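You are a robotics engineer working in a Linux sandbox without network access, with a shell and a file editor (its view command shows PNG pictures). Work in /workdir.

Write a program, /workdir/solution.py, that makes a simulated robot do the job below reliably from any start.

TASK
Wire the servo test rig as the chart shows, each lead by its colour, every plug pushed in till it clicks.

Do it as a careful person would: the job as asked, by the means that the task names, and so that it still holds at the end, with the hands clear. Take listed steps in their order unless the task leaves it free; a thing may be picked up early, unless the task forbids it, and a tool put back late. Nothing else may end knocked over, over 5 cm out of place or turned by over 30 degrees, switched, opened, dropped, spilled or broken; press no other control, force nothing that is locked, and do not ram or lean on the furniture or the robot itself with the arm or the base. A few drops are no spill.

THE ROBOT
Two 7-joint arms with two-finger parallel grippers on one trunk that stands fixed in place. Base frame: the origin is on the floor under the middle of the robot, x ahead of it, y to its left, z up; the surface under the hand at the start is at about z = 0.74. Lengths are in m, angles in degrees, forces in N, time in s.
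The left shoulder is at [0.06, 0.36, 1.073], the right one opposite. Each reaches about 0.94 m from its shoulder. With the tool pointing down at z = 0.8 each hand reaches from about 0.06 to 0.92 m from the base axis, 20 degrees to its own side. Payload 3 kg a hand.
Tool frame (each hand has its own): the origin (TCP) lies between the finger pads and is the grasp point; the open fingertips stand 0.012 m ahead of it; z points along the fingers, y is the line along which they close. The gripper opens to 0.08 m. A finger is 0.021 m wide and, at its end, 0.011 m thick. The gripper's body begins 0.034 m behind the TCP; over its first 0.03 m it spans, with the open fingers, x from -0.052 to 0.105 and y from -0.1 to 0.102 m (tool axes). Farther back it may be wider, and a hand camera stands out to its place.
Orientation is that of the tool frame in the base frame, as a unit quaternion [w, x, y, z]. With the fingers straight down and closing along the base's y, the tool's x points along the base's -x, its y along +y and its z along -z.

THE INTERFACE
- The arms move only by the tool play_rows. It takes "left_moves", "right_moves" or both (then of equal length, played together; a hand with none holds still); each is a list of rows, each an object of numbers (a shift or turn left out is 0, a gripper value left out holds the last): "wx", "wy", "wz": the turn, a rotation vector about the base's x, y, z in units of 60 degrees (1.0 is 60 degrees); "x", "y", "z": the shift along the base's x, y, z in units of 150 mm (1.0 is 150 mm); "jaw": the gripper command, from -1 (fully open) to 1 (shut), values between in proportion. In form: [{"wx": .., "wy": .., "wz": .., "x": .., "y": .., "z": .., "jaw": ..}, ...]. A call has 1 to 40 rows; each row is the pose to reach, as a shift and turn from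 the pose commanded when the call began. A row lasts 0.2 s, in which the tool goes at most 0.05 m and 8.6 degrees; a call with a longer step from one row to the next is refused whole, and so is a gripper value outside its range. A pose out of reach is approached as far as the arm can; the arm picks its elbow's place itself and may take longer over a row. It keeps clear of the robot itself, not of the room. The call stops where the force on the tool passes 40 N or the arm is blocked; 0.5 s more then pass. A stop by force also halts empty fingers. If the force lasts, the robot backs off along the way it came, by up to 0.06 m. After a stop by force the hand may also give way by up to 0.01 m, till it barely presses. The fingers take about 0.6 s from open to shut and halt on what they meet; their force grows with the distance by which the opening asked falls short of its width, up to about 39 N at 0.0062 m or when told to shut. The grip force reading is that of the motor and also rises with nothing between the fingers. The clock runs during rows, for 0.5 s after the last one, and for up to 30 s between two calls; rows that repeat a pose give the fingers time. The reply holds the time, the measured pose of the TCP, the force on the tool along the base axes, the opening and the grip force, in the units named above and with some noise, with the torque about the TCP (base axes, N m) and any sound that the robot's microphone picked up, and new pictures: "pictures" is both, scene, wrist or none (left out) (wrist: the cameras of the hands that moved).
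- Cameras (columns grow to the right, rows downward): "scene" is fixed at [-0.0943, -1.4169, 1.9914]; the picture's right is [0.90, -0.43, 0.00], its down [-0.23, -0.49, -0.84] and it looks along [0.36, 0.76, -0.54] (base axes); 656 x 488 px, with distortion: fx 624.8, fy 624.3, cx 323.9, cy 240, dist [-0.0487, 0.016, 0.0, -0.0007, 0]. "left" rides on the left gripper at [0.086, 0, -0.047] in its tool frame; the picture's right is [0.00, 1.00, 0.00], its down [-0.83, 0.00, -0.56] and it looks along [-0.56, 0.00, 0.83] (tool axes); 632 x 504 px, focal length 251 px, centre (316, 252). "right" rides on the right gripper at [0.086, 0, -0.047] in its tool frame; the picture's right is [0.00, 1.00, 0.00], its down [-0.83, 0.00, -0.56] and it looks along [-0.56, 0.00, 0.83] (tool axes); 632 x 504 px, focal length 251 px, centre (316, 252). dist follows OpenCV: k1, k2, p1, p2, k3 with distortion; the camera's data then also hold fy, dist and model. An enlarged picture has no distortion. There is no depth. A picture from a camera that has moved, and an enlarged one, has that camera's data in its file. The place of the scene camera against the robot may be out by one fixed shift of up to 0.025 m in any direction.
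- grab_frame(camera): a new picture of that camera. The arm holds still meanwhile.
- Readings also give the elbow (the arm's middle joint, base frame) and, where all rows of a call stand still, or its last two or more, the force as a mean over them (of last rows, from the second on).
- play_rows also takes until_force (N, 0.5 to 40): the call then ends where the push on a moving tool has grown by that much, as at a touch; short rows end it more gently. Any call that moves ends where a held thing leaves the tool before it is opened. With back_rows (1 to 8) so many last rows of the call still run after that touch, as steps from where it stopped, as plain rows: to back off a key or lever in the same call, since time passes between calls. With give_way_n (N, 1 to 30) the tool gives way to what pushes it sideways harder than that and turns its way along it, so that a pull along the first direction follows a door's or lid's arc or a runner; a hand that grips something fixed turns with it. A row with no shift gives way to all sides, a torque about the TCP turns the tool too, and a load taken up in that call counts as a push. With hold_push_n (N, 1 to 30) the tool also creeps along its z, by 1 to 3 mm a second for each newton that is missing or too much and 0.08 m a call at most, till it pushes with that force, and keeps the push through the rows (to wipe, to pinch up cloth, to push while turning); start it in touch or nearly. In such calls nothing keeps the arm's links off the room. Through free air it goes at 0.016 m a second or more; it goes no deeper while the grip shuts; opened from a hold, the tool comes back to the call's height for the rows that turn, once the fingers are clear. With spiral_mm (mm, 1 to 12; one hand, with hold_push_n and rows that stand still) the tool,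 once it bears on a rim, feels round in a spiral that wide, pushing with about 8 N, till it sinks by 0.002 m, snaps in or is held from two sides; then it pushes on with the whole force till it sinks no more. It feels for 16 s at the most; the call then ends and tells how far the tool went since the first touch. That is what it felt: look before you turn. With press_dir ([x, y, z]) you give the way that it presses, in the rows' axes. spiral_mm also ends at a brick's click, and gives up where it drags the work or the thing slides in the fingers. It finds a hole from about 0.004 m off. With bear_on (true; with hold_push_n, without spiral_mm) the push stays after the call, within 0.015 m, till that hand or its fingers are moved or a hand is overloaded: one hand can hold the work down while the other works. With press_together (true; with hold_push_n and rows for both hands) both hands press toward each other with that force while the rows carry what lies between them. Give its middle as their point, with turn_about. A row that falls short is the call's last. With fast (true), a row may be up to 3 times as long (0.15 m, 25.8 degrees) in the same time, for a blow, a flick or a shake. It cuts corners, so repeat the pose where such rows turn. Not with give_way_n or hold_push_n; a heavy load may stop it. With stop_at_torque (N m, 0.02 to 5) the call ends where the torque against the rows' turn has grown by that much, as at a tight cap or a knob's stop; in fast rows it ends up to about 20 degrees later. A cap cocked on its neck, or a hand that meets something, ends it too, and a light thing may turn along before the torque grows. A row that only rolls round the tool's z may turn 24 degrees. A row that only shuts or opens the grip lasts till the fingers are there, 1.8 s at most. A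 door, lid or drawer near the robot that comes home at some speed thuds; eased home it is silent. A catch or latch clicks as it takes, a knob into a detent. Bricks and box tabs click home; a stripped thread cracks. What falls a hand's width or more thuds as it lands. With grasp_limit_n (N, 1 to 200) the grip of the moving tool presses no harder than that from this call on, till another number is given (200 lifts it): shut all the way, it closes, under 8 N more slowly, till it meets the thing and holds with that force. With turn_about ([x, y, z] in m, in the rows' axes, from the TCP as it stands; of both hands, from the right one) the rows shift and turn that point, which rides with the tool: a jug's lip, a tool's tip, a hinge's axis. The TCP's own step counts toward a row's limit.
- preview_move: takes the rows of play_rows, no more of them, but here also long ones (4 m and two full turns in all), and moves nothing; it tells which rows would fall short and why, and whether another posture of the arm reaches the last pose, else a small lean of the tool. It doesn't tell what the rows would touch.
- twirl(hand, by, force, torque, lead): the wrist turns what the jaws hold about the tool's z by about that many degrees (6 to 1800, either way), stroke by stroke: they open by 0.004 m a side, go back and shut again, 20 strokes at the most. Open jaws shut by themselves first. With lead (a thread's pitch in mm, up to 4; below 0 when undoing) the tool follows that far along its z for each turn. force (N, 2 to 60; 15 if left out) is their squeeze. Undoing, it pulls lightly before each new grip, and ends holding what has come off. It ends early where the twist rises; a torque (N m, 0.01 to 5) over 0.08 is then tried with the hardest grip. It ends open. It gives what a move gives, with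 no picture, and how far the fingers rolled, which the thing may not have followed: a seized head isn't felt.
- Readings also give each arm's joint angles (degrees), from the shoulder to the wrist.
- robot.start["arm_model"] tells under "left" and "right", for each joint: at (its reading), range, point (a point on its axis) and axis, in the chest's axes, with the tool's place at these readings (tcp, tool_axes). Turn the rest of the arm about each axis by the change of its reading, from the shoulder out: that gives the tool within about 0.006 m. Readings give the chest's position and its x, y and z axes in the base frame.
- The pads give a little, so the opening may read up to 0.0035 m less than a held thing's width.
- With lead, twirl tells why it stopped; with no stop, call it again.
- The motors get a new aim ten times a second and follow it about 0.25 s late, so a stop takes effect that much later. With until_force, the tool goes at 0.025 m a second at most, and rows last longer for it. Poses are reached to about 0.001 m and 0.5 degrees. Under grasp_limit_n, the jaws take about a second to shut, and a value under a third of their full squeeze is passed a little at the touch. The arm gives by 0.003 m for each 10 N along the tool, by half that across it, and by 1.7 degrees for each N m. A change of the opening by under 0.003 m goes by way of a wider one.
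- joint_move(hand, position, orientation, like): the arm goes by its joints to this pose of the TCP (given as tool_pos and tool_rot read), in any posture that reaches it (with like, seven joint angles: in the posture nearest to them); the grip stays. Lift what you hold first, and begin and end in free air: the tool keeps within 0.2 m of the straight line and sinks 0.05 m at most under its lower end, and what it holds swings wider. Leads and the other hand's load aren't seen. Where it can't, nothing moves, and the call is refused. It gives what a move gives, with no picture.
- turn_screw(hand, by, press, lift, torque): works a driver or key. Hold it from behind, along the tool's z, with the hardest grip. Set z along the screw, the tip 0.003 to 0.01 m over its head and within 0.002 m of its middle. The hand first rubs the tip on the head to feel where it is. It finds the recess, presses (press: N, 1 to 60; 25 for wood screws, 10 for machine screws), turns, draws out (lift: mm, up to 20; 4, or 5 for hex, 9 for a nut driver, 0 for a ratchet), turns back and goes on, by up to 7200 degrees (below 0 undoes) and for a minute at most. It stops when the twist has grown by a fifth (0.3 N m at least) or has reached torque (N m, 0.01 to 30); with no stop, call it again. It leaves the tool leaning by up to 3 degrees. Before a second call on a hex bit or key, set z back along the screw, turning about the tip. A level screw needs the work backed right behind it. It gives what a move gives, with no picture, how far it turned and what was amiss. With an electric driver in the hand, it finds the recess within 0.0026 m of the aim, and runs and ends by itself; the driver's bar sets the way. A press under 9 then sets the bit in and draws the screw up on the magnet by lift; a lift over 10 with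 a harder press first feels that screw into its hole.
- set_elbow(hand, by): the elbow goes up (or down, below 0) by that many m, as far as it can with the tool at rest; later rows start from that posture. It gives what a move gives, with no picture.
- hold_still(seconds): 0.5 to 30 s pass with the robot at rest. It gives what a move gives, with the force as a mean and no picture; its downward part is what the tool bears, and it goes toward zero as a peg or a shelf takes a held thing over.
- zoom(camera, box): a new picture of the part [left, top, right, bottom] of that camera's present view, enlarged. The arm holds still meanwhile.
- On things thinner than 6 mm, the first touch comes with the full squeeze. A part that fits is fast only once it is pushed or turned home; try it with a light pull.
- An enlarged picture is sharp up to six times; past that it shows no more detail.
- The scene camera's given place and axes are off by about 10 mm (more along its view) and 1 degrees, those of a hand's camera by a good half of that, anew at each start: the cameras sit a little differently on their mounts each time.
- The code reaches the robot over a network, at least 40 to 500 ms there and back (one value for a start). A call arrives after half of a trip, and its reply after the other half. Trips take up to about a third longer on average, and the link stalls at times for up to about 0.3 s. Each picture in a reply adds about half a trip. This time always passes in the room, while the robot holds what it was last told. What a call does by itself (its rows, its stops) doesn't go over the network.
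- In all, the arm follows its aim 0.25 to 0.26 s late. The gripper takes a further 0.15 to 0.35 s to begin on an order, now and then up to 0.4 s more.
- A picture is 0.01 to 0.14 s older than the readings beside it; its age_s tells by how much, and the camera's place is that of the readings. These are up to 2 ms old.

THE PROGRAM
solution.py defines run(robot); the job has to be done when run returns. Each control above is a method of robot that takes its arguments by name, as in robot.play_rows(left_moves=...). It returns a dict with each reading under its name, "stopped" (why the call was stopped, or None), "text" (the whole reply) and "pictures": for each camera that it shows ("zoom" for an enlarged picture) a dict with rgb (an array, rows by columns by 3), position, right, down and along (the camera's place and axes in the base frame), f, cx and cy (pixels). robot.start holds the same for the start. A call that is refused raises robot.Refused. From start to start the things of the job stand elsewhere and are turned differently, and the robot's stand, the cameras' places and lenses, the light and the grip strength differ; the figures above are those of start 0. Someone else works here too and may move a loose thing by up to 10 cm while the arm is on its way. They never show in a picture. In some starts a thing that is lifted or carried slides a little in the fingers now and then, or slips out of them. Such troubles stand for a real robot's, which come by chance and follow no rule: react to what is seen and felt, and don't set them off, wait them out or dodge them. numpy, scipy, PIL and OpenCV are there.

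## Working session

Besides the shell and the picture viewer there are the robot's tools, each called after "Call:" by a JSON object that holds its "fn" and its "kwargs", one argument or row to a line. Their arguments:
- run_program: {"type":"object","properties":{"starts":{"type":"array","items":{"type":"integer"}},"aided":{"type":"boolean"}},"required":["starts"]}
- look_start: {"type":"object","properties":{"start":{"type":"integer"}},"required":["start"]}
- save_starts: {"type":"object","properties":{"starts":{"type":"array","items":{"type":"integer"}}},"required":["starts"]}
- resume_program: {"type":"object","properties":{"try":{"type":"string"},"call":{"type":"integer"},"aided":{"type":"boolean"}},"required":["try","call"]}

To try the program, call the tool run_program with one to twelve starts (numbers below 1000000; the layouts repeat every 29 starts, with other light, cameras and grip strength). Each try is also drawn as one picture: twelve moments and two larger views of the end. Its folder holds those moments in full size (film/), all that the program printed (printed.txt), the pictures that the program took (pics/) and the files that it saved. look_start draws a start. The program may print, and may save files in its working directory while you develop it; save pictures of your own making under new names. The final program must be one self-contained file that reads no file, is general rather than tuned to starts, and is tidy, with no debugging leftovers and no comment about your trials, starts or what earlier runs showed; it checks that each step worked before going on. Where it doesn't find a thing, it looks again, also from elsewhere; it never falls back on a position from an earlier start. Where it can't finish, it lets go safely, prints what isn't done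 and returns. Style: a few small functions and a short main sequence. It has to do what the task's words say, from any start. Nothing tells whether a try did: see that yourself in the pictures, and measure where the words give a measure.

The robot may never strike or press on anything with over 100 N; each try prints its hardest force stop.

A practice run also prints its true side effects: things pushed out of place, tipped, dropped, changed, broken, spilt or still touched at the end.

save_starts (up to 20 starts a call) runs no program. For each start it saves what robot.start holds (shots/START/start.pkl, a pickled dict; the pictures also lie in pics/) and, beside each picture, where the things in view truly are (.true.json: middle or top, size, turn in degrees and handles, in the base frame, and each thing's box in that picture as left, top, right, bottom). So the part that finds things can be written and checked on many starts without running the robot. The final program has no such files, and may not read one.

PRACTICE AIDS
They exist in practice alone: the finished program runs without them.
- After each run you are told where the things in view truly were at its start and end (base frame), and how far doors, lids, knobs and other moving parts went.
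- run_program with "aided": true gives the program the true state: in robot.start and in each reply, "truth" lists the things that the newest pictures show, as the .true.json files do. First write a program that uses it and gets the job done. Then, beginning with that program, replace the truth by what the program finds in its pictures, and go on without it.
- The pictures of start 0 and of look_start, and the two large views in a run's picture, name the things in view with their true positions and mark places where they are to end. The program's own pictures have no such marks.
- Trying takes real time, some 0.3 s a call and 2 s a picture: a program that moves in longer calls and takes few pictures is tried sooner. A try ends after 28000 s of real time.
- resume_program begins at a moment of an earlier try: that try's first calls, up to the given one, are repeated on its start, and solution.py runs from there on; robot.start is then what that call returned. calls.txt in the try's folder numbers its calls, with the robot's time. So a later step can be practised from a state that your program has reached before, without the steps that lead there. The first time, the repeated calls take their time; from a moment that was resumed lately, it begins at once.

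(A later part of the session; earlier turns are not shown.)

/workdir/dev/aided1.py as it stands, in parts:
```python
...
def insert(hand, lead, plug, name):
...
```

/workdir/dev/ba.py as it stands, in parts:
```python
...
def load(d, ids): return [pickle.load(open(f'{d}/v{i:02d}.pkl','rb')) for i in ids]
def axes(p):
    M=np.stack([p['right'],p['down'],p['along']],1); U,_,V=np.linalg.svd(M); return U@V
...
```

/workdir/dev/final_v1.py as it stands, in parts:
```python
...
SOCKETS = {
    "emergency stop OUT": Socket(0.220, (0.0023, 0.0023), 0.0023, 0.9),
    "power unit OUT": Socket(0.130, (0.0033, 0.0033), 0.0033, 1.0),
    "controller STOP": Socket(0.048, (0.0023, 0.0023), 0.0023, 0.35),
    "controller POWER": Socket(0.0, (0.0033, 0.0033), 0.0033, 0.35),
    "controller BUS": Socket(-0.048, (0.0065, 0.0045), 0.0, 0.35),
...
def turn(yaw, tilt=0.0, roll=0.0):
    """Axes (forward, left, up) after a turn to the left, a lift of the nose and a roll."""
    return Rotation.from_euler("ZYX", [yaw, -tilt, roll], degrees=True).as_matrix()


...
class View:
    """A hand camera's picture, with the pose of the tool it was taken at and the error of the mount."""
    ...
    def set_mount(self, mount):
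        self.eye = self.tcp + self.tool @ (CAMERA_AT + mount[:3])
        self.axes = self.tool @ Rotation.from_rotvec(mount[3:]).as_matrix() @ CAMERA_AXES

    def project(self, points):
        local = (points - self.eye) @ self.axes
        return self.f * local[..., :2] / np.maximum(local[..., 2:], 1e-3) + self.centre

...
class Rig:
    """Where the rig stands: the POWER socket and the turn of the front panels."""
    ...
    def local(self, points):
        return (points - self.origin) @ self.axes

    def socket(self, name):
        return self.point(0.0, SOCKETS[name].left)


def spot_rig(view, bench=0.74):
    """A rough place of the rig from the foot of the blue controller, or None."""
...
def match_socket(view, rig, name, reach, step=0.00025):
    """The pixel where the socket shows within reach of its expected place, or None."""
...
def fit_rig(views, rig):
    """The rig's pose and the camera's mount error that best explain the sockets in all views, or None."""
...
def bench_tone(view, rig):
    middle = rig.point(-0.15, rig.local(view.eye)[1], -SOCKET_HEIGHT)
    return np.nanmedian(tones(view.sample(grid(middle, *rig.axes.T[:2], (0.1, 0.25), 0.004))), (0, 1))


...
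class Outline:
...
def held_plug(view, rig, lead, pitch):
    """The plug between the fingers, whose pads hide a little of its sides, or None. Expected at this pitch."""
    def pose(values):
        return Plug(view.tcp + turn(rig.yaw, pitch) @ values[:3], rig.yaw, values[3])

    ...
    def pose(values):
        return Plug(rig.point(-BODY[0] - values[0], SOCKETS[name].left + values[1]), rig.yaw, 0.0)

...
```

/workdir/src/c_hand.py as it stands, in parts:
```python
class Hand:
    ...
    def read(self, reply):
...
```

Call:
{"fn": "save_starts", "kwargs": {
  "starts": [1001,1002,1003,1004,1005,1006,1007,1008,1009,1010,1011,1012,1013,1014,1015,1016,1017,1018,1019,1020]
}}

```text
shots/1001: start.pkl, pics/000_scene.true.json, pics/000_right.true.json, pics/000_left.true.json
shots/1002: start.pkl, pics/000_scene.true.json, pics/000_right.true.json, pics/000_left.true.json
shots/1003: start.pkl, pics/000_scene.true.json, pics/000_right.true.json, pics/000_left.true.json
shots/1004: start.pkl, pics/000_scene.true.json, pics/000_right.true.json, pics/000_left.true.json
shots/1005: start.pkl, pics/000_scene.true.json, pics/000_right.true.json, pics/000_left.true.json
shots/1006: start.pkl, pics/000_scene.true.json, pics/000_right.true.json, pics/000_left.true.json
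shots/1007: start.pkl, pics/000_scene.true.json, pics/000_right.true.json, pics/000_left.true.json
shots/1008: start.pkl, pics/000_scene.true.json, pics/000_right.true.json, pics/000_left.true.json
shots/1009: start.pkl, pics/000_scene.true.json, pics/000_right.true.json, pics/000_left.true.json
shots/1010: start.pkl, pics/000_scene.true.json, pics/000_right.true.json, pics/000_left.true.json
shots/1011: start.pkl, pics/000_scene.true.json, pics/000_right.true.json, pics/000_left.true.json
shots/1012: start.pkl, pics/000_scene.true.json, pics/000_right.true.json, pics/000_left.true.json
shots/1013: start.pkl, pics/000_scene.true.json, pics/000_right.true.json, pics/000_left.true.json
shots/1014: start.pkl, pics/000_scene.true.json, pics/000_right.true.json, pics/000_left.true.json
shots/1015: start.pkl, pics/000_scene.true.json, pics/000_right.true.json, pics/000_left.true.json
shots/1016: start.pkl, pics/000_scene.true.json, pics/000_right.true.json, pics/000_left.true.json
shots/1017: start.pkl, pics/000_scene.true.json, pics/000_right.true.json, pics/000_left.true.json
shots/1018: start.pkl, pics/000_scene.true.json, pics/000_right.true.json, pics/000_left.true.json
shots/1019: start.pkl, pics/000_scene.true.json, pics/000_right.true.json, pics/000_left.true.json
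shots/1020: start.pkl, pics/000_scene.true.json, pics/000_right.true.json, pics/000_left.true.json
```

Call:
{"fn": "save_starts", "kwargs": {
  "starts": [1021,1022,1023,1024,1025,1026,1027,1028,1029,1030,1031,1032,1033,1034,1035,1036,1037,1038,1039,1040]
}}

```text
shots/1021: start.pkl, pics/000_scene.true.json, pics/000_right.true.json, pics/000_left.true.json
shots/1022: start.pkl, pics/000_scene.true.json, pics/000_right.true.json, pics/000_left.true.json
shots/1023: start.pkl, pics/000_scene.true.json, pics/000_right.true.json, pics/000_left.true.json
shots/1024: start.pkl, pics/000_scene.true.json, pics/000_right.true.json, pics/000_left.true.json
shots/1025: start.pkl, pics/000_scene.true.json, pics/000_right.true.json, pics/000_left.true.json
shots/1026: start.pkl, pics/000_scene.true.json, pics/000_right.true.json, pics/000_left.true.json
shots/1027: start.pkl, pics/000_scene.true.json, pics/000_right.true.json, pics/000_left.true.json
shots/1028: start.pkl, pics/000_scene.true.json, pics/000_right.true.json, pics/000_left.true.json
shots/1029: start.pkl, pics/000_scene.true.json, pics/000_right.true.json, pics/000_left.true.json
shots/1030: start.pkl, pics/000_scene.true.json, pics/000_right.true.json, pics/000_left.true.json
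shots/1031: start.pkl, pics/000_scene.true.json, pics/000_right.true.json, pics/000_left.true.json
shots/1032: start.pkl, pics/000_scene.true.json, pics/000_right.true.json, pics/000_left.true.json
shots/1033: start.pkl, pics/000_scene.true.json, pics/000_right.true.json, pics/000_left.true.json
shots/1034: start.pkl, pics/000_scene.true.json, pics/000_right.true.json, pics/000_left.true.json
shots/1035: start.pkl, pics/000_scene.true.json, pics/000_right.true.json, pics/000_left.true.json
shots/1036: start.pkl, pics/000_scene.true.json, pics/000_right.true.json, pics/000_left.true.json
shots/1037: start.pkl, pics/000_scene.true.json, pics/000_right.true.json, pics/000_left.true.json
shots/1038: start.pkl, pics/000_scene.true.json, pics/000_right.true.json, pics/000_left.true.json
shots/1039: start.pkl, pics/000_scene.true.json, pics/000_right.true.json, pics/000_left.true.json
shots/1040: start.pkl, pics/000_scene.true.json, pics/000_right.true.json, pics/000_left.true.json
```

Call:
{"fn": "save_starts", "kwargs": {
  "starts": [1041,1042,1043,1044,1045,1046,1047,1048,1049,1050,1051,1052,1053,1054,1055,1056,1057,1058,1059,1060]
}}

```text
shots/1041: start.pkl, pics/000_scene.true.json, pics/000_right.true.json, pics/000_left.true.json
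shots/1042: start.pkl, pics/000_scene.true.json, pics/000_right.true.json, pics/000_left.true.json
shots/1043: start.pkl, pics/000_scene.true.json, pics/000_right.true.json, pics/000_left.true.json
shots/1044: start.pkl, pics/000_scene.true.json, pics/000_right.true.json, pics/000_left.true.json
shots/1045: start.pkl, pics/000_scene.true.json, pics/000_right.true.json, pics/000_left.true.json
shots/1046: start.pkl, pics/000_scene.true.json, pics/000_right.true.json, pics/000_left.true.json
shots/1047: start.pkl, pics/000_scene.true.json, pics/000_right.true.json, pics/000_left.true.json
shots/1048: start.pkl, pics/000_scene.true.json, pics/000_right.true.json, pics/000_left.true.json
shots/1049: start.pkl, pics/000_scene.true.json, pics/000_right.true.json, pics/000_left.true.json
shots/1050: start.pkl, pics/000_scene.true.json, pics/000_right.true.json, pics/000_left.true.json
shots/1051: start.pkl, pics/000_scene.true.json, pics/000_right.true.json, pics/000_left.true.json
shots/1052: start.pkl, pics/000_scene.true.json, pics/000_right.true.json, pics/000_left.true.json
shots/1053: start.pkl, pics/000_scene.true.json, pics/000_right.true.json, pics/000_left.true.json
shots/1054: start.pkl, pics/000_scene.true.json, pics/000_right.true.json, pics/000_left.true.json
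shots/1055: start.pkl, pics/000_scene.true.json, pics/000_right.true.json, pics/000_left.true.json
shots/1056: start.pkl, pics/000_scene.true.json, pics/000_right.true.json, pics/000_left.true.json
shots/1057: start.pkl, pics/000_scene.true.json, pics/000_right.true.json, pics/000_left.true.json
shots/1058: start.pkl, pics/000_scene.true.json, pics/000_right.true.json, pics/000_left.true.json
shots/1059: start.pkl, pics/000_scene.true.json, pics/000_right.true.json, pics/000_left.true.json
shots/1060: start.pkl, pics/000_scene.true.json, pics/000_right.true.json, pics/000_left.true.json
```

Call:
{"fn": "save_starts", "kwargs": {
  "starts": [1061,1062,1063,1064,1065,1066,1067,1068,1069,1070,1071,1072,1073,1074,1075,1076,1077,1078,1079,1080]
}}

```text
shots/1061: start.pkl, pics/000_scene.true.json, pics/000_right.true.json, pics/000_left.true.json
shots/1062: start.pkl, pics/000_scene.true.json, pics/000_right.true.json, pics/000_left.true.json
shots/1063: start.pkl, pics/000_scene.true.json, pics/000_right.true.json, pics/000_left.true.json
shots/1064: start.pkl, pics/000_scene.true.json, pics/000_right.true.json, pics/000_left.true.json
shots/1065: start.pkl, pics/000_scene.true.json, pics/000_right.true.json, pics/000_left.true.json
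shots/1066: start.pkl, pics/000_scene.true.json, pics/000_right.true.json, pics/000_left.true.json
shots/1067: start.pkl, pics/000_scene.true.json, pics/000_right.true.json, pics/000_left.true.json
shots/1068: start.pkl, pics/000_scene.true.json, pics/000_right.true.json, pics/000_left.true.json
shots/1069: start.pkl, pics/000_scene.true.json, pics/000_right.true.json, pics/000_left.true.json
shots/1070: start.pkl, pics/000_scene.true.json, pics/000_right.true.json, pics/000_left.true.json
shots/1071: start.pkl, pics/000_scene.true.json, pics/000_right.true.json, pics/000_left.true.json
shots/1072: start.pkl, pics/000_scene.true.json, pics/000_right.true.json, pics/000_left.true.json
shots/1073: start.pkl, pics/000_scene.true.json, pics/000_right.true.json, pics/000_left.true.json
shots/1074: start.pkl, pics/000_scene.true.json, pics/000_right.true.json, pics/000_left.true.json
shots/1075: start.pkl, pics/000_scene.true.json, pics/000_right.true.json, pics/000_left.true.json
shots/1076: start.pkl, pics/000_scene.true.json, pics/000_right.true.json, pics/000_left.true.json
shots/1077: start.pkl, pics/000_scene.true.json, pics/000_right.true.json, pics/000_left.true.json
shots/1078: start.pkl, pics/000_scene.true.json, pics/000_right.true.json, pics/000_left.true.json
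shots/1079: start.pkl, pics/000_scene.true.json, pics/000_right.true.json, pics/000_left.true.json
shots/1080: start.pkl, pics/000_scene.true.json, pics/000_right.true.json, pics/000_left.true.json
```

Call:
{"fn": "save_starts", "kwargs": {
  "starts": [1081,1082,1083,1084,1085,1086,1087,1088,1089,1090,1091,1092,1093,1094,1095,1096,1097,1098,1099,1100]
}}

```text
shots/1081: start.pkl, pics/000_scene.true.json, pics/000_right.true.json, pics/000_left.true.json
shots/1082: start.pkl, pics/000_scene.true.json, pics/000_right.true.json, pics/000_left.true.json
shots/1083: start.pkl, pics/000_scene.true.json, pics/000_right.true.json, pics/000_left.true.json
shots/1084: start.pkl, pics/000_scene.true.json, pics/000_right.true.json, pics/000_left.true.json
shots/1085: start.pkl, pics/000_scene.true.json, pics/000_right.true.json, pics/000_left.true.json
shots/1086: start.pkl, pics/000_scene.true.json, pics/000_right.true.json, pics/000_left.true.json
shots/1087: start.pkl, pics/000_scene.true.json, pics/000_right.true.json, pics/000_left.true.json
shots/1088: start.pkl, pics/000_scene.true.json, pics/000_right.true.json, pics/000_left.true.json
shots/1089: start.pkl, pics/000_scene.true.json, pics/000_right.true.json, pics/000_left.true.json
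shots/1090: start.pkl, pics/000_scene.true.json, pics/000_right.true.json, pics/000_left.true.json
shots/1091: start.pkl, pics/000_scene.true.json, pics/000_right.true.json, pics/000_left.true.json
shots/1092: start.pkl, pics/000_scene.true.json, pics/000_right.true.json, pics/000_left.true.json
shots/1093: start.pkl, pics/000_scene.true.json, pics/000_right.true.json, pics/000_left.true.json
shots/1094: start.pkl, pics/000_scene.true.json, pics/000_right.true.json, pics/000_left.true.json
shots/1095: start.pkl, pics/000_scene.true.json, pics/000_right.true.json, pics/000_left.true.json
shots/1096: start.pkl, pics/000_scene.true.json, pics/000_right.true.json, pics/000_left.true.json
shots/1097: start.pkl, pics/000_scene.true.json, pics/000_right.true.json, pics/000_left.true.json
shots/1098: start.pkl, pics/000_scene.true.json, pics/000_right.true.json, pics/000_left.true.json
shots/1099: start.pkl, pics/000_scene.true.json, pics/000_right.true.json, pics/000_left.true.json
shots/1100: start.pkl, pics/000_scene.true.json, pics/000_right.true.json, pics/000_left.true.json
```

Call:
{"fn": "save_starts", "kwargs": {
  "starts": [1101,1102,1103,1104,1105,1106,1107,1108,1109,1110,1111,1112,1113,1114,1115,1116,1117,1118,1119,1120]
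}}

```text
shots/1101: start.pkl, pics/000_scene.true.json, pics/000_right.true.json, pics/000_left.true.json
shots/1102: start.pkl, pics/000_scene.true.json, pics/000_right.true.json, pics/000_left.true.json
shots/1103: start.pkl, pics/000_scene.true.json, pics/000_right.true.json, pics/000_left.true.json
shots/1104: start.pkl, pics/000_scene.true.json, pics/000_right.true.json, pics/000_left.true.json
shots/1105: start.pkl, pics/000_scene.true.json, pics/000_right.true.json, pics/000_left.true.json
shots/1106: start.pkl, pics/000_scene.true.json, pics/000_right.true.json, pics/000_left.true.json
shots/1107: start.pkl, pics/000_scene.true.json, pics/000_right.true.json, pics/000_left.true.json
shots/1108: start.pkl, pics/000_scene.true.json, pics/000_right.true.json, pics/000_left.true.json
shots/1109: start.pkl, pics/000_scene.true.json, pics/000_right.true.json, pics/000_left.true.json
shots/1110: start.pkl, pics/000_scene.true.json, pics/000_right.true.json, pics/000_left.true.json
shots/1111: start.pkl, pics/000_scene.true.json, pics/000_right.true.json, pics/000_left.true.json
shots/1112: start.pkl, pics/000_scene.true.json, pics/000_right.true.json, pics/000_left.true.json
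shots/1113: start.pkl, pics/000_scene.true.json, pics/000_right.true.json, pics/000_left.true.json
shots/1114: start.pkl, pics/000_scene.true.json, pics/000_right.true.json, pics/000_left.true.json
shots/1115: start.pkl, pics/000_scene.true.json, pics/000_right.true.json, pics/000_left.true.json
shots/1116: start.pkl, pics/000_scene.true.json, pics/000_right.true.json, pics/000_left.true.json
shots/1117: start.pkl, pics/000_scene.true.json, pics/000_right.true.json, pics/000_left.true.json
shots/1118: start.pkl, pics/000_scene.true.json, pics/000_right.true.json, pics/000_left.true.json
shots/1119: start.pkl, pics/000_scene.true.json, pics/000_right.true.json, pics/000_left.true.json
shots/1120: start.pkl, pics/000_scene.true.json, pics/000_right.true.json, pics/000_left.true.json
```

Call:
{"fn": "save_starts", "kwargs": {
  "starts": [1121,1122,1123,1124,1125,1126,1127,1128,1129,1130,1131,1132,1133,1134,1135,1136,1137,1138,1139,582]
}}

```text
shots/1121: start.pkl, pics/000_scene.true.json, pics/000_right.true.json, pics/000_left.true.json
shots/1122: start.pkl, pics/000_scene.true.json, pics/000_right.true.json, pics/000_left.true.json
shots/1123: start.pkl, pics/000_scene.true.json, pics/000_right.true.json, pics/000_left.true.json
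shots/1124: start.pkl, pics/000_scene.true.json, pics/000_right.true.json, pics/000_left.true.json
shots/1125: start.pkl, pics/000_scene.true.json, pics/000_right.true.json, pics/000_left.true.json
shots/1126: start.pkl, pics/000_scene.true.json, pics/000_right.true.json, pics/000_left.true.json
shots/1127: start.pkl, pics/000_scene.true.json, pics/000_right.true.json, pics/000_left.true.json
shots/1128: start.pkl, pics/000_scene.true.json, pics/000_right.true.json, pics/000_left.true.json
shots/1129: start.pkl, pics/000_scene.true.json, pics/000_right.true.json, pics/000_left.true.json
shots/1130: start.pkl, pics/000_scene.true.json, pics/000_right.true.json, pics/000_left.true.json
shots/1131: start.pkl, pics/000_scene.true.json, pics/000_right.true.json, pics/000_left.true.json
shots/1132: start.pkl, pics/000_scene.true.json, pics/000_right.true.json, pics/000_left.true.json
shots/1133: start.pkl, pics/000_scene.true.json, pics/000_right.true.json, pics/000_left.true.json
shots/1134: start.pkl, pics/000_scene.true.json, pics/000_right.true.json, pics/000_left.true.json
shots/1135: start.pkl, pics/000_scene.true.json, pics/000_right.true.json, pics/000_left.true.json
shots/1136: start.pkl, pics/000_scene.true.json, pics/000_right.true.json, pics/000_left.true.json
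shots/1137: start.pkl, pics/000_scene.true.json, pics/000_right.true.json, pics/000_left.true.json
shots/1138: start.pkl, pics/000_scene.true.json, pics/000_right.true.json, pics/000_left.true.json
shots/1139: start.pkl, pics/000_scene.true.json, pics/000_right.true.json, pics/000_left.true.json
shots/582: start.pkl, pics/000_scene.true.json, pics/000_right.true.json, pics/000_left.true.json
```

```bash
cd /workdir; cat > dev/expo.py <<'E'
import glob,cv2,numpy as np
rows=[]
for d in glob.glob('shots/*'):
    for side in ('left','right'):
        im=cv2.imread(f'{d}/pics/000_{side}.png')[...,::-1].astype(float)
        p=im[120:280,130:500].reshape(-1,3); m=np.median(p,0)
        rows.append((int(d[6:]),side,m,np.percentile(p.min(1),80),np.log((m[0]+8)/(m[2]+8)),np.log((m[1]+8)/np.sqrt((m[0]+8)*(m[2]+8)))))
f=lambda r:f'{r[0]}{r[1][0]} {r[2].astype(int).tolist()} p80 {r[3]:.0f}'
print(len(rows),np.percentile([r[2].mean() for r in rows],[0,5,25,50,75,95,99,100]).round())
print('bright',*[f(r) for r in sorted(rows,key=lambda r:-r[2].mean())[:16]],sep='\n  ')
print('dark',*[f(r) for r in sorted(rows,key=lambda r:r[2].mean())[:6]],sep='\n  ')
for k,n in ((4,'warm'),(5,'green')):
    s=sorted(rows,key=lambda r:r[k]); print(n,[(r[0],r[1][0],round(r[k],2)) for r in s[:4]+s[-4:]])
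print([f(r) for r in rows if r[0]==582])
E
python3 dev/expo.py
```

```text
344 [ 79. 109. 120. 131. 141. 158. 170. 221.]
bright
  582r [212, 218, 233] p80 236
  1011r [158, 180, 197] p80 174
  1131l [160, 172, 182] p80 176
  29r [154, 171, 188] p80 186
  1096r [155, 167, 186] p80 185
  1102r [164, 169, 173] p80 197
  1088l [152, 164, 189] p80 165
  1122l [151, 164, 180] p80 165
  1005l [159, 163, 171] p80 174
  1090r [162, 162, 167] p80 189
  1118r [155, 160, 172] p80 191
  12r [146, 164, 177] p80 166
  1131r [157, 162, 167] p80 181
  1099r [149, 163, 172] p80 175
  1088r [146, 158, 179] p80 167
  1134r [147, 158, 172] p80 173
dark
  1111r [67, 78, 92] p80 83
  7r [96, 97, 100] p80 127
  1r [96, 100, 108] p80 126
  17l [95, 102, 110] p80 104
  1098l [101, 102, 109] p80 111
  1132r [101, 104, 113] p80 135
warm [(1117, 'r', np.float64(-0.34)), (1081, 'r', np.float64(-0.3)), (1111, 'r', np.float64(-0.29)), (1087, 'l', np.float64(-0.28)), (1064, 'r', np.float64(0.05)), (1138, 'l', np.float64(0.05)), (1103, 'r', np.float64(0.06)), (1109, 'l', np.float64(0.11))]
green [(1054, 'r', np.float64(-0.05)), (1087, 'l', np.float64(-0.04)), (1046, 'l', np.float64(-0.04)), (1123, 'r', np.float64(-0.04)), (1045, 'r', np.float64(0.02)), (19, 'r', np.float64(0.03)), (1089, 'l', np.float64(0.03)), (1081, 'r', np.float64(0.05))]
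['582l [125, 132, 141] p80 142', '582r [212, 218, 233] p80 236']
```

```bash
cd /workdir && python3 - <<'E'
import glob,re,collections
c=collections.Counter(); ex=[]
for d in sorted(glob.glob('runs/01[6-9]_*')+glob.glob('runs/02[0-2]_*')):
    try: log=open(d+'/log.txt').read().splitlines(); mv={l.split()[0]:l for l in open(d+'/moves.txt')}
    except Exception: continue
    for l in log:
        m=re.match(r'\s+push (\d+) (.*) (True|False) (.*)',l)
        if m:
            c[m[3]]+=1
            if m[3]=='False':
                n=m[1]; t=float(mv[n].split()[1])-float(mv[str(int(n)-1)].split()[1]) if str(int(n)-1) in mv else 0
                ex.append(f"{d[5:]} {m[2]} {t:.1f}s {m[4]} | {mv[n].split('] ',3)[-1][20:230].strip()}")
print(c); print(*ex,sep='\n')
E
grep -n "def lying_plug" -A9 src/d_see.py
```

```text
Counter({'True': 312, 'False': 15})
018_start1 base servo IN 1.5s [-0.0143, 0.0003, 0.0404] 0.0 | 
018_start1 base servo IN 7.1s [-0.0058, -0.0003, -0.0018] 0.0149 | ight hand): it sank and bears again, or is held from two sides; the commanded pose is now  the right tool went since the first touch: [0.0053, -0.0003, -0.0011]
018_start12 wrist servo IN 1.3s [-0.0069, -0.0013, 0.04] 0.0 | 
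018_start27 wrist servo IN 1.3s [-0.0114, 0.0011, 0.0397] 0.0 | 
018_start28 controller POWER 1.4s [-0.0078, 0.0014, 0.0402] 0.0 | 6, 46.0]
018_start42 controller BUS 1.2s [-0.0083, -0.0021, 0.0403] 0.0002 | .8, 48.4] hardest press of base, trunk or arm so far: 60 N
018_start70 controller STOP 1.2s [-0.0135, -0.0022, 0.0392] 0.0 | 
018_start9 base servo OUT 1.2s [-0.0068, -0.0006, 0.04] 0.0002 | 
019_start100 emergency stop OUT 3.7s [-0.0031, -0.0004, -0.0017] 0.0138 | eft hand): it sank and bears again, or is held from two sides; the commanded pose is now t the left tool went since the first touch: [0.0068, -0.0001, 0.0002]
019_start100 emergency stop OUT 10.9s [-0.0034, 0.001, 0.0003] 0.0138 | eft hand): it sank and bears again, or is held from two sides; the commanded pose is now t the left tool went since the first touch: [0.0055, 0.001, 0.0021]
021_start15 base servo IN 7.6s [-0.0054, 0.0002, -0.0058] 0.015 | ight hand): it sank and bears again, or is held from two sides; the commanded pose is now  the right tool went since the first touch: [0.0071, -0.0004, -0.0048]
021_start15 base servo IN 8.2s [-0.004, 0.0001, -0.0042] 0.015 | ight hand): it sank and bears again, or is held from two sides; the commanded pose is now  the right tool went since the first touch: [0.0089, -0.0004, -0.0045]
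022_start10 base servo IN 7.9s [-0.0058, 0.0002, -0.0057] 0.0152 | ight hand): it sank and bears again, or is held from two sides; the commanded pose is now  the right tool went since the first touch: [0.0069, 0.0003, -0.0055]
022_start14 base servo IN 7.7s [-0.0058, 0.0003, -0.0055] 0.0145 | ight hand): it sank and bears again, or is held from two sides; the commanded pose is now  the right tool went since the first touch: [0.0073, 0.0001, -0.0052]
022_start14 base servo IN 13.3s [-0.0052, -0.0, -0.0068] 0.0145 | ight hand): it sank and bears again, or is held from two sides; the commanded pose is now  the right tool went since the first touch: [0.0085, -0.0002, -0.006]
101:def lying_plug(view, rig, lead, plug):
102-    """The plug's pose from a close picture, or None if it is no longer there."""
103-    colours = colour_map(view, lead)
104-    for radius in (0.05, 0.034):
105-        outline = Outline(view, colours, plug_parts(lead), plug.middle, radius)
106-        plug = fit_lying(outline, rig, plug.middle, plug.yaw)
107-    lying_plug.score = outline.score(plug)  # dev
108-    return plug if outline.score(plug) > 0.72 else None
109-
110-
```

```bash
cd /workdir && cat > solution.py <<'E'
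def run(robot):
    print("\n".join(l for l in robot.start["text"].splitlines() if not l.startswith(("right", "chest"))))
E
```

```text
(no output)
```

Call:
{"fn": "resume_program", "kwargs": {
  "try": "027_start77732",
  "call": 180
}}

```text
start 77732: the program ran to its end; ended at 335 s after 0 calls; force stops 0; side effects: rig yellow lead a is still touched; picture: runs/035_start77732/film.png
truly, at the start (base frame, m): yellow stop lead middle [0.588, 0.145, 0.743]; yellow stop plug middle [0.692, 0.141, 0.747], turned -104.0 degrees; yellow stop plug middle [0.677, 0.092, 0.747], turned -107.0 degrees; red power lead middle [0.519, 0.175, 0.744]; red power plug middle [0.624, 0.174, 0.747], turned -104.0 degrees; red power plug middle [0.606, 0.125, 0.748], turned -104.0 degrees; green bus lead middle [0.579, -0.091, 0.745]; green bus plug middle [0.68, -0.135, 0.747], turned -124.0 degrees; green bus plug middle [0.639, -0.169, 0.747], turned -125.0 degrees; white bus lead middle [0.584, -0.037, 0.744]; white bus plug middle [0.655, 0.034, 0.747], turned -62.0 degrees; white bus plug middle [0.688, -0.008, 0.747], turned -62.0 degrees; green trial ball middle [0.715, -0.395, 0.758], turned 90.0 degrees; red trial ball middle [0.715, -0.445, 0.758], turned 90.0 degrees; white jaw middle [0.628, -0.487, 0.748], turned 120.0 degrees; yellow trial ball middle [0.715, -0.495, 0.758], turned 90.0 degrees
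truly, at the end (base frame, m): yellow stop lead middle [0.66, 0.196, 0.759]; yellow stop plug middle [0.747, 0.285, 0.779], turned -90.0 degrees; yellow stop plug middle [0.753, 0.113, 0.782], turned -90.0 degrees; red power lead middle [0.423, 0.298, 0.743]; red power plug middle [0.499, 0.428, 0.747], turned -35.0 degrees; red power plug middle [0.478, 0.161, 0.747], turned -143.0 degrees; green bus lead middle [0.423, -0.224, 0.744]; green bus plug middle [0.477, -0.077, 0.749], turned -29.0 degrees; green bus plug middle [0.485, -0.368, 0.747], turned -153.0 degrees; white bus lead middle [0.576, -0.019, 0.743]; white bus plug middle [0.658, 0.037, 0.747], turned -75.0 degrees; white bus plug middle [0.684, -0.009, 0.747], turned -73.0 degrees; nut pack middle [0.915, 0.455, 0.757], turned -92.0 degrees; bearing pack middle [0.99, 0.455, 0.757], turned -85.0 degrees; screw pack middle [0.915, 0.54, 0.757], turned -85.0 degrees; orange jaw middle [0.567, -0.486, 0.748], turned 120.0 degrees
clock: 335.0
left_tool_pos: [0.7383, 0.2855, 0.7867]
left_tool_rot: [0.177, 0.002, 0.984, -0.008]
left_force: [-0.5, -1.1, -0.9]
left_mean force: [-7.85, -0.55, 0.39]
left_torque: [-0.03, 0.12, 0.02]
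left_grip_width: 0.0147
left_finger_force: 30.0
left_joint angles: [6.5, 42.5, -0.7, 109.4, -5.8, 7.7, 11.5]
left_elbow: [0.3355, 0.3288, 1.2471]
left joints allow a turn about the tool's z of: [260.0, -150.0]
the left tool went since the first touch: [0.0074, -0.0006, -0.0017]
head pan, tilt: [6.9, 45.8]
stopped in row 10 (left hand): it sank and bears again, or is held from two sides; the commanded pose is now the measured one
```

```bash
cd /workdir && cp dev/final_v1.py solution.py; cat runs/028*/printed.txt
```

```text
cat: 'runs/028*/printed.txt': No such file or directory
```

```bash
cd /workdir && cat > dev/held.py <<'E'
import glob,os,json,sys,pickle,importlib.util,numpy as np,cv2
from multiprocessing import Pool
spec=importlib.util.spec_from_file_location('sol',sys.argv[1]); S=importlib.util.module_from_spec(spec); sys.modules['sol']=S; spec.loader.exec_module(S)
def view(f,mount,tone=None):
    j=json.load(open(f[:-4]+'.json')); j['rgb']=cv2.imread(f)[...,::-1]
    v=S.View(j,np.zeros(3),mount,tone); v.tcp=np.array(j['position'])-v.tool@S.CAMERA_AT; v.set_mount(mount); return v
def one(d):
    fs=sorted(glob.glob(d+'/pics/*.png'),key=lambda f:int(os.path.basename(f).split('_')[0])); fs=[f for f in fs if not os.path.basename(f).startswith('000')]
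    cal={}
    for k,side in enumerate(('left','right')):
        vs=[view(f,np.zeros(6)) for f in fs[7*k:7*k+7]]
        rig=S.spot_rig(vs[0]) or cal['left'][0]; rig,m=S.fit_rig(vs[1:],rig); cal[side]=(rig,m,S.bench_tone(vs[0],rig))
    out=[]
    for f in fs:
        j=json.load(open(f[:-4]+'.json'))
        if 'zoom' in f and j['position'][2]<0.875 and abs(j['along'][2]+0.91)<0.04 and j['f']>700:
            left=cal['left'][0].local(np.array(j['position']))[1]; name=min(S.SOCKETS,key=lambda n:abs(S.SOCKETS[n].left-left))
            lead=[l for l in S.LEADS if name in (l.first,l.second)][0]; best=None
            prev=[g for g in fs[:fs.index(f)] if 'zoom' not in g][-1]
            side='left' if j['position'][1]>0.03 else 'right' if j['position'][1]<-0.03 else ('left' if 'left' in prev else 'right')
            rig,m,t=cal[side]; v=view(f,m,t); p=S.held_plug(v,rig,lead,-25.0)
            out.append((d[9:],os.path.basename(f)[:3],lead.colour,name,None if p is None else round(-10-p.pitch,1),None if p is None else (1000*(S.turn(rig.yaw,-25).T@(p.middle-v.tcp))).round(1).tolist()))
    return out
if __name__=='__main__':
    rows=sum(Pool(8).map(one,sorted(glob.glob('runs/02[367]_start*'))),[])
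    for c in ('yellow','white','green','red'):
        a=[r[4] for r in rows if r[2]==c and r[4] is not None]; print(c,len(a),np.percentile(a,[0,5,25,50,75,95,100]).round(1))
    for r in rows:
        if r[4] is None or abs(r[4]-15)>3.5 or (r[0],r[3]) in (('start582','emergency stop OUT'),('start599','base servo IN')): print(r)
E
OMP_NUM_THREADS=1 timeout 550 python3 dev/held.py dev/final_v1.py
```

```text
multiprocessing.pool.RemoteTraceback: 
"""
Traceback (most recent call last):
  File "/workdir/dev/held.py", line 12, in one
    rig=S.spot_rig(vs[0]) or cal['left'][0]; rig,m=S.fit_rig(vs[1:],rig); cal[side]=(rig,m,S.bench_tone(vs[0],rig))
                                             ^^^^^
TypeError: cannot unpack non-iterable NoneType object
"""

The above exception was the direct cause of the following exception:

Traceback (most recent call last):
  File "/workdir/dev/held.py", line 25, in <module>
    rows=sum(Pool(8).map(one,sorted(glob.glob('runs/02[367]_start*'))),[])
             ~~~~~~~~~~~^^^^^^^^^^^^^^^^^^^^^^^^^^^^^^^^^^^^^^^^^^^^^^
TypeError: cannot unpack non-iterable NoneType object
```

```bash
cd /workdir && cat > dev/calq.py <<'E'
import sys; sys.argv=['x','dev/final_v1.py']; sys.path.insert(0,'dev')
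from held import *
def q(d):
    fs=sorted(glob.glob(d+'/pics/*.png'),key=lambda f:int(os.path.basename(f).split('_')[0])); fs=[f for f in fs if not os.path.basename(f).startswith('000')]
    out=[d[9:]]
    for k in range(2):
        vs=[view(f,np.zeros(6)) for f in fs[7*k:7*k+7]]
        r=S.spot_rig(vs[0]); out.append([os.path.basename(fs[7*k]),None if r is None else r.pose.round(3).tolist()])
        if r is not None:
            fit=S.fit_rig(vs[1:],r); out.append(None if fit is None else fit[0].pose.round(4).tolist())
    return out
if __name__=='__main__':
    for r in Pool(8).map(q,sorted(glob.glob('runs/02[367]_start*'))):
        if None in r or any(isinstance(x,list) and None in x for x in r): print(r)
E
nproc; OMP_NUM_THREADS=1 timeout 550 python3 dev/calq.py; ls runs/023_start580/pics | head -40 | tr '\n' ' '; cat runs/023_start580/pics/00[3-9]_left.json | head -c 700
```

```text
2
['start582', ['003_left.png', [0.767, 0.168, 0.782, 0.0]], [0.7634, 0.1651, 0.7825, -0.0219], ['022_right.png', None]]
['start583', ['003_left.png', [0.772, 0.058, 0.782, 0.0]], [0.7655, 0.0647, 0.7824, -0.1031], ['023_right.png', None]]
['start596', ['003_left.png', [0.776, 0.058, 0.782, 0.0]], [0.7645, 0.0639, 0.7821, -0.1591], ['023_right.png', [0.779, 0.081, 0.782, 0.0]], None]
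['start601', ['003_left.png', [0.77, 0.117, 0.782, 0.0]], None, ['023_right.png', [0.768, 0.112, 0.782, 0.0]], [0.7649, 0.1164, 0.7816, -0.0756]]
['start602', ['003_left.png', [0.785, 0.062, 0.782, 0.0]], None, ['024_right.png', [0.766, 0.072, 0.782, 0.0]], [0.7637, 0.0639, 0.7815, 0.0893]]
000_left.json 000_left.png 000_right.json 000_right.png 000_scene.json 000_scene.png 004_left.json 004_left.png 006_left.json 006_left.png 008_left.json 008_left.png 011_left.json 011_left.png 013_left.json 013_left.png 015_left.json 015_left.png 018_left.json 018_left.png 023_right.json 023_right.png 025_right.json 025_right.png 027_right.json 027_right.png 030_right.json 030_right.png 032_right.json 032_right.png 034_right.json 034_right.png 037_right.json 037_right.png 039_right.json 039_right.png 040_zoom.json 040_zoom.png 043_right.json 043_right.png {"position": [0.5577, 0.0955, 1.0223], "right": [-0.0002, 1.0, 0.0005], "down": [0.8276, -0.0001, 0.5613], "along": [0.5613, 0.0006, -0.8276], "f": 251.4, "cx": 316.0, "cy": 252.0, "age_s": 0.074}{"position": [0.6517, 0.2143, 0.9687], "right": [-0.0004, 1.0, 0.0002], "down": [0.8276, 0.0003, 0.5614], "along": [0.5614, 0.0004, -0.8276], "f": 251.4, "cx": 316.0, "cy": 252.0, "age_s": 0.087}{"position": [0.6489, 0.2849, 0.9062], "right": [0.5019, 0.865, 0.0012], "down": [0.5677, -0.3304, 0.754], "along": [0.6526, -0.3778, -0.6569], "f": 251.4, "cx": 316.0, "cy": 252.0, "age_s": 0.089}
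```

```bash
cd /workdir && cat > dev/calq2.py <<'E'
import sys; sys.argv=['x','dev/final_v1.py']; sys.path.insert(0,'dev')
from held import *
from scipy.optimize import least_squares
np.set_printoptions(precision=4,suppress=True,linewidth=200)
def dbg(views,rig):
    fit, unit = np.r_[rig.pose, np.zeros(6)], np.array([0.01, 0.01, 0.01, 1.0] + [0.005] * 3 + [0.01] * 3)
    start = fit.copy()
    def misses(guess, found):
        for view in views: view.set_mount(guess[4:])
        rig = S.Rig(guess[:4])
        off = [(v.project(rig.socket(name)) - pixel) * np.linalg.norm(rig.socket(name) - v.eye) / v.f for v, name, pixel in found]
        return np.r_[np.ravel(off) / 0.00015, 0.3 * (guess - start) / unit]
    for reach, scale in ((0.014, 10.0), (0.006, 3.0), (0.002, 1.0)):
        misses(fit, [])
        found = [(v, name, S.match_socket(v, S.Rig(fit[:4]), name, reach)) for v in views for name in S.SOCKETS]
        found = [item for item in found if item[2] is not None]
        r=least_squares(misses, fit, args=(found,), x_scale=unit, loss="cauchy", f_scale=scale); fit=r.x
        e=np.linalg.norm(misses(fit, found)[:-10].reshape(-1, 2), axis=1)
        print(reach,len(found),(e<4).sum(),r.nfev,r.status,fit,np.sort(e).round(0).astype(int).tolist())
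for d,k in (('026_start596',1),('026_start601',0),('026_start602',0),('026_start603',0)):
    fs=sorted(glob.glob('runs/'+d+'/pics/*.png'),key=lambda f:int(os.path.basename(f).split('_')[0])); fs=[f for f in fs if not os.path.basename(f).startswith('000')]
    print(d,[os.path.basename(f) for f in fs[7*k:7*k+8]])
    vs=[view(f,np.zeros(6)) for f in fs[7*k:7*k+7]]; dbg(vs[1:],S.spot_rig(vs[0]))
E
python3 dev/calq2.py
```

```text
026_start596 ['023_right.png', '025_right.png', '027_right.png', '030_right.png', '032_right.png', '034_right.png', '037_right.png', '039_right.png']
0.014 10 3 28 2 [ 0.7737  0.0636  0.7774 -8.3632  0.0047  0.0081  0.0127  0.0227 -0.0473  0.0689] [2, 2, 3, 5, 5, 11, 12, 16, 50, 382]
0.006 14 6 42 2 [ 0.7702  0.0632  0.7823 -5.7859 -0.0015 -0.      0.0084 -0.0215 -0.0131  0.0396] [1, 1, 1, 1, 1, 2, 4, 6, 7, 18, 19, 22, 26, 40]
0.002 9 7 20 2 [ 0.7706  0.0631  0.7822 -5.7693 -0.0019  0.      0.0087 -0.021  -0.0125  0.0399] [0, 0, 0, 0, 1, 3, 3, 5, 8]
026_start601 ['003_left.png', '006_left.png', '008_left.png', '011_left.png', '013_left.png', '015_left.png', '018_left.png', '023_right.png']
0.014 12 3 47 2 [ 0.7877  0.1163  0.7684 -1.7873 -0.0182  0.0051  0.0389  0.0147 -0.0855  0.0172] [1, 2, 3, 4, 10, 10, 10, 11, 15, 15, 54, 123]
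0.006 15 11 27 2 [ 0.7898  0.1156  0.7695  0.022  -0.0304  0.002   0.03    0.003   0.0011  0.0016] [0, 0, 0, 1, 1, 1, 1, 1, 1, 1, 1, 28, 30, 32, 35]
0.002 13 13 21 2 [ 0.79    0.1156  0.7694 -0.0751 -0.0307  0.0023  0.0302  0.0044  0.001   0.0035] [0, 0, 0, 0, 0, 0, 1, 1, 1, 1, 1, 1, 2]
026_start602 ['003_left.png', '006_left.png', '008_left.png', '011_left.png', '013_left.png', '016_left.png', '018_left.png', '024_right.png']
0.014 11 3 31 2 [ 0.7719  0.0642  0.7769 -5.5095 -0.0008 -0.0006  0.0069 -0.0204  0.0064  0.0369] [1, 1, 1, 5, 7, 7, 9, 9, 11, 12, 23]
0.006 17 9 30 2 [ 0.7668  0.0629  0.7795 -4.3307  0.004  -0.0006  0.0001 -0.019   0.0071  0.0309] [0, 0, 1, 1, 1, 2, 3, 3, 3, 14, 14, 15, 15, 17, 18, 25, 55]
0.002 11 8 22 2 [ 0.7671  0.0633  0.7793 -4.0818  0.0044 -0.0009  0.0009 -0.0209  0.0032  0.0258] [0, 0, 0, 1, 1, 1, 3, 4, 4, 7, 13]
026_start603 ['003_left.png', '006_left.png', '008_left.png', '010_left.png', '013_left.png', '015_left.png', '017_left.png', '023_right.png']
0.014 28 28 16 2 [ 0.7666  0.1156  0.7824  0.1444 -0.007  -0.      0.003  -0.0112 -0.01   -0.0102] [0, 0, 0, 0, 1, 1, 1, 1, 1, 1, 1, 1, 1, 1, 1, 1, 1, 1, 1, 1, 1, 1, 2, 2, 2, 2, 2, 3]
0.006 33 33 6 2 [ 0.7665  0.1156  0.7823  0.0386 -0.0068  0.0004  0.0032 -0.0102 -0.0112 -0.0081] [0, 0, 0, 0, 0, 0, 1, 1, 1, 1, 1, 1, 1, 1, 1, 1, 1, 1, 1, 1, 1, 2, 2, 2, 2, 2, 2, 2, 2, 2, 3, 3, 3]
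0.002 33 32 17 2 [ 0.7666  0.1156  0.7822  0.0869 -0.0067  0.0003  0.0034 -0.0103 -0.0118 -0.009 ] [0, 0, 0, 0, 0, 0, 1, 1, 1, 1, 1, 1, 1, 1, 1, 1, 1, 1, 1, 1, 1, 1, 2, 2, 2, 2, 2, 2, 2, 3, 3, 3, 5]
```

```bash
cd /workdir && cat > dev/calq3.py <<'E'
import sys; sys.argv=['x','dev/final_v1.py']; sys.path.insert(0,'dev')
from held import *
np.set_printoptions(precision=4,suppress=True,linewidth=200)
rows=[]
for d,k in (('026_start596',1),('026_start601',0),('026_start602',0),('026_start603',0)):
    fs=sorted(glob.glob('runs/'+d+'/pics/*.png'),key=lambda f:int(os.path.basename(f).split('_')[0])); fs=[f for f in fs if not os.path.basename(f).startswith('000')]
    vs=[view(f,np.zeros(6)) for f in fs[7*k:7*k+7]]; rig=S.spot_rig(vs[0])
    print(d,'offline spot',rig.pose,'online',vs[1].eye+0.22*vs[1].axes[:,2]-[0,(0.05,-0.12)[k],0],[(v.f,v.centre.tolist()) for v in vs[:2]], [json.load(open(f[:-4]+'.json')).keys() for f in fs[7*k:7*k+1]])
    ims=[]
    for v in vs[1:]:
        im=v.rgb[...,::-1].astype(np.uint8).copy()
        for n in S.SOCKETS:
            cv2.circle(im,tuple(v.project(rig.socket(n)).round().astype(int).tolist()),2,(0,0,255),-1)
            p=S.match_socket(v,rig,n,0.014)
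            if p is not None: cv2.circle(im,tuple(p.round().astype(int).tolist()),8,(0,255,0),1)
        ims.append(im[150:350])
    rows.append(np.hstack([ims[0],ims[1],ims[3]]))
cv2.imwrite('pics/m.png',np.vstack(rows))
E
python3 dev/calq3.py
```

```text
026_start596 offline spot [0.779 0.081 0.782 0.   ] online [0.7782 0.0791 0.784 ] [(251.4, [315.5, 251.5]), (251.4, [315.5, 251.5])] [dict_keys(['position', 'right', 'down', 'along', 'f', 'cx', 'cy', 'age_s'])]
026_start601 offline spot [0.77  0.117 0.782 0.   ] online [0.7717 0.1167 0.7804] [(251.4, [315.5, 251.5]), (251.4, [315.5, 251.5])] [dict_keys(['position', 'right', 'down', 'along', 'f', 'cx', 'cy', 'age_s'])]
026_start602 offline spot [0.785  0.0625 0.782  0.    ] online [0.7836 0.0639 0.7824] [(251.4, [315.5, 251.5]), (251.4, [315.5, 251.5])] [dict_keys(['position', 'right', 'down', 'along', 'f', 'cx', 'cy', 'age_s'])]
026_start603 offline spot [0.767 0.112 0.782 0.   ] online [0.7668 0.1129 0.7827] [(251.4, [315.5, 251.5]), (251.4, [315.5, 251.5])] [dict_keys(['position', 'right', 'down', 'along', 'f', 'cx', 'cy', 'age_s'])]
```

View /workdir/pics/m.png

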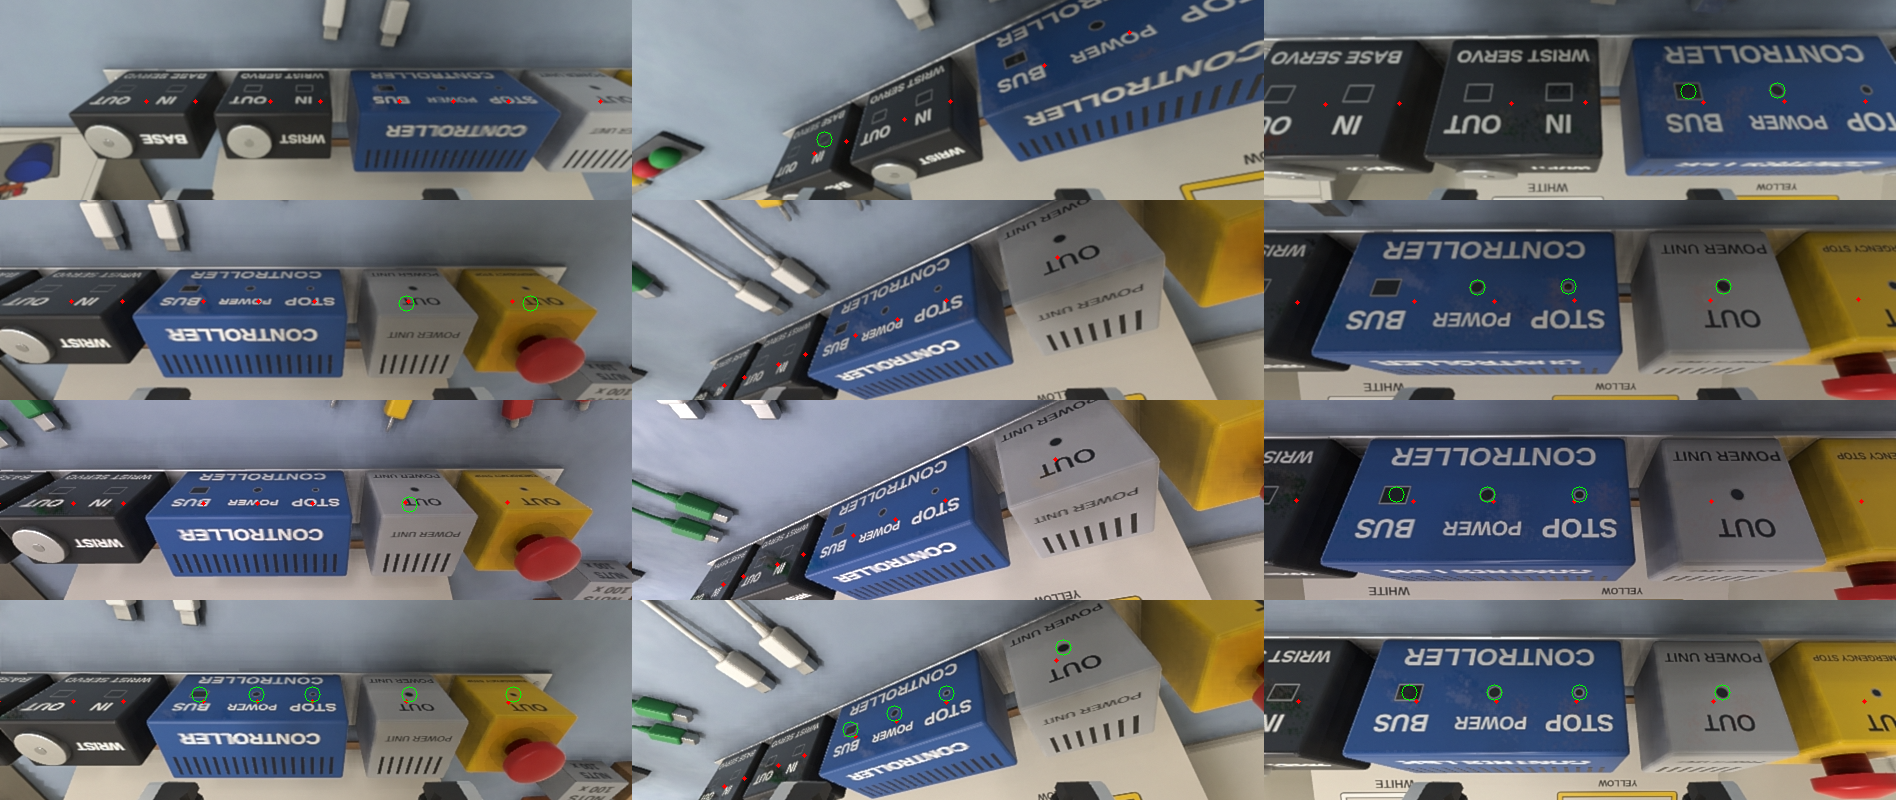

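```bash
cd /workdir && cat > dev/calx.py <<'E'
import sys,time; args=sys.argv[1:]; sys.argv=['x','dev/final_v1.py']; sys.path.insert(0,'dev')
from held import *
from scipy.optimize import least_squares
cv2.setNumThreads(1)
def fit_rig(views,rig,rounds,proper):
    fit, unit = np.r_[rig.pose, np.zeros(6)], np.array([0.01, 0.01, 0.01, 1.0] + [0.005] * 3 + [0.01] * 3)
    start = fit.copy()
    def misses(guess, found, scale=1.0):
        for view in views: view.set_mount(guess[4:])
        rig = S.Rig(guess[:4])
        off = [(v.project(rig.socket(name)) - pixel) * np.linalg.norm(rig.socket(name) - v.eye) / v.f for v, name, pixel in found]
        return np.r_[np.ravel(off) / 0.00015 / scale, 0.3 * (guess - start) / unit]
    for reach, scale in rounds:
        misses(fit, [])
        found = [(v, name, S.match_socket(v, S.Rig(fit[:4]), name, reach)) for v in views for name in S.SOCKETS]
        found = [item for item in found if item[2] is not None]
        fit = least_squares(misses, fit, args=(found,scale if proper else 1.0), x_scale=unit, loss="cauchy", f_scale=1.0 if proper else scale).x
    return fit,(np.linalg.norm(misses(fit, found)[:-10].reshape(-1, 2), axis=1)<4).sum()
V={'old':(((0.014,10),(0.006,3),(0.002,1)),False),
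   'wide':(((0.024,20),(0.014,10),(0.006,3),(0.002,1)),True),
   'twice':(((0.018,20),(0.018,10),(0.006,3),(0.002,1)),True),
   'wider':(((0.03,30),(0.018,15),(0.006,3),(0.002,1)),True)}
def job(a):
    d,k=a
    fs=sorted(glob.glob(d+'/pics/*.png'),key=lambda f:int(os.path.basename(f).split('_')[0])); fs=[f for f in fs if not os.path.basename(f).startswith('000')]
    vs=[view(f,np.zeros(6)) for f in fs[7*k:7*k+7]]; rig=S.spot_rig(vs[0])
    if rig is None: return None
    rng=np.random.default_rng(int(d.split('start')[1])+k); out={}
    for tag,pose in (('as is',rig.pose),('shifted',rig.pose+np.r_[rng.normal(0,[0.008,0.006,0.003,1.0])])):
        for name in args:
            t=time.process_time(); fit,n=fit_rig(vs[1:],S.Rig(pose),*V[name])
            right=abs(fit[0]-0.765)<0.004 and abs(fit[2]-0.782)<0.002 and abs((fit[1]-0.015+0.025)%0.05-0.025)<0.003 and abs(fit[3])<0.6
            out[tag,name]=(n>=21 and right,n>=21 and not right,n,time.process_time()-t)
    return out
if __name__=='__main__':
    jobs=[(d,k) for d in sorted(glob.glob('runs/02[367]_start*')) for k in (0,1)]
    res=[r for r in Pool(2).map(job,jobs,1) if r]
    for key in res[0]:
        a=np.array([r[key] for r in res],float); print(key,'ok',int(a[:,0].sum()),'of',len(a),'wrong',int(a[:,1].sum()),'fewest',np.sort(a[:,2])[:8].astype(int).tolist(),'cpu',a[:,3].mean().round(1),a[:,3].max().round(1))
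E
OMP_NUM_THREADS=1 OPENBLAS_NUM_THREADS=1 python3 dev/calx.py old wide twice wider
```

```text
('as is', 'old') ok 67 of 70 wrong 0 fewest [7, 8, 13, 28, 28, 28, 31, 31] cpu 1.2 1.7
('as is', 'wide') ok 70 of 70 wrong 0 fewest [28, 28, 28, 30, 31, 31, 31, 31] cpu 1.9 3.4
('as is', 'twice') ok 70 of 70 wrong 0 fewest [28, 28, 28, 30, 31, 31, 31, 31] cpu 1.8 2.9
('as is', 'wider') ok 70 of 70 wrong 0 fewest [28, 28, 28, 30, 31, 31, 31, 31] cpu 2.2 3.4
('shifted', 'old') ok 63 of 70 wrong 0 fewest [0, 1, 1, 2, 7, 11, 14, 27] cpu 1.2 1.9
('shifted', 'wide') ok 69 of 70 wrong 0 fewest [7, 28, 28, 28, 30, 31, 31, 31] cpu 1.9 3.0
('shifted', 'twice') ok 70 of 70 wrong 0 fewest [28, 28, 28, 30, 31, 31, 31, 31] cpu 1.8 3.0
('shifted', 'wider') ok 70 of 70 wrong 0 fewest [28, 28, 28, 30, 31, 31, 31, 31] cpu 2.2 3.8
```

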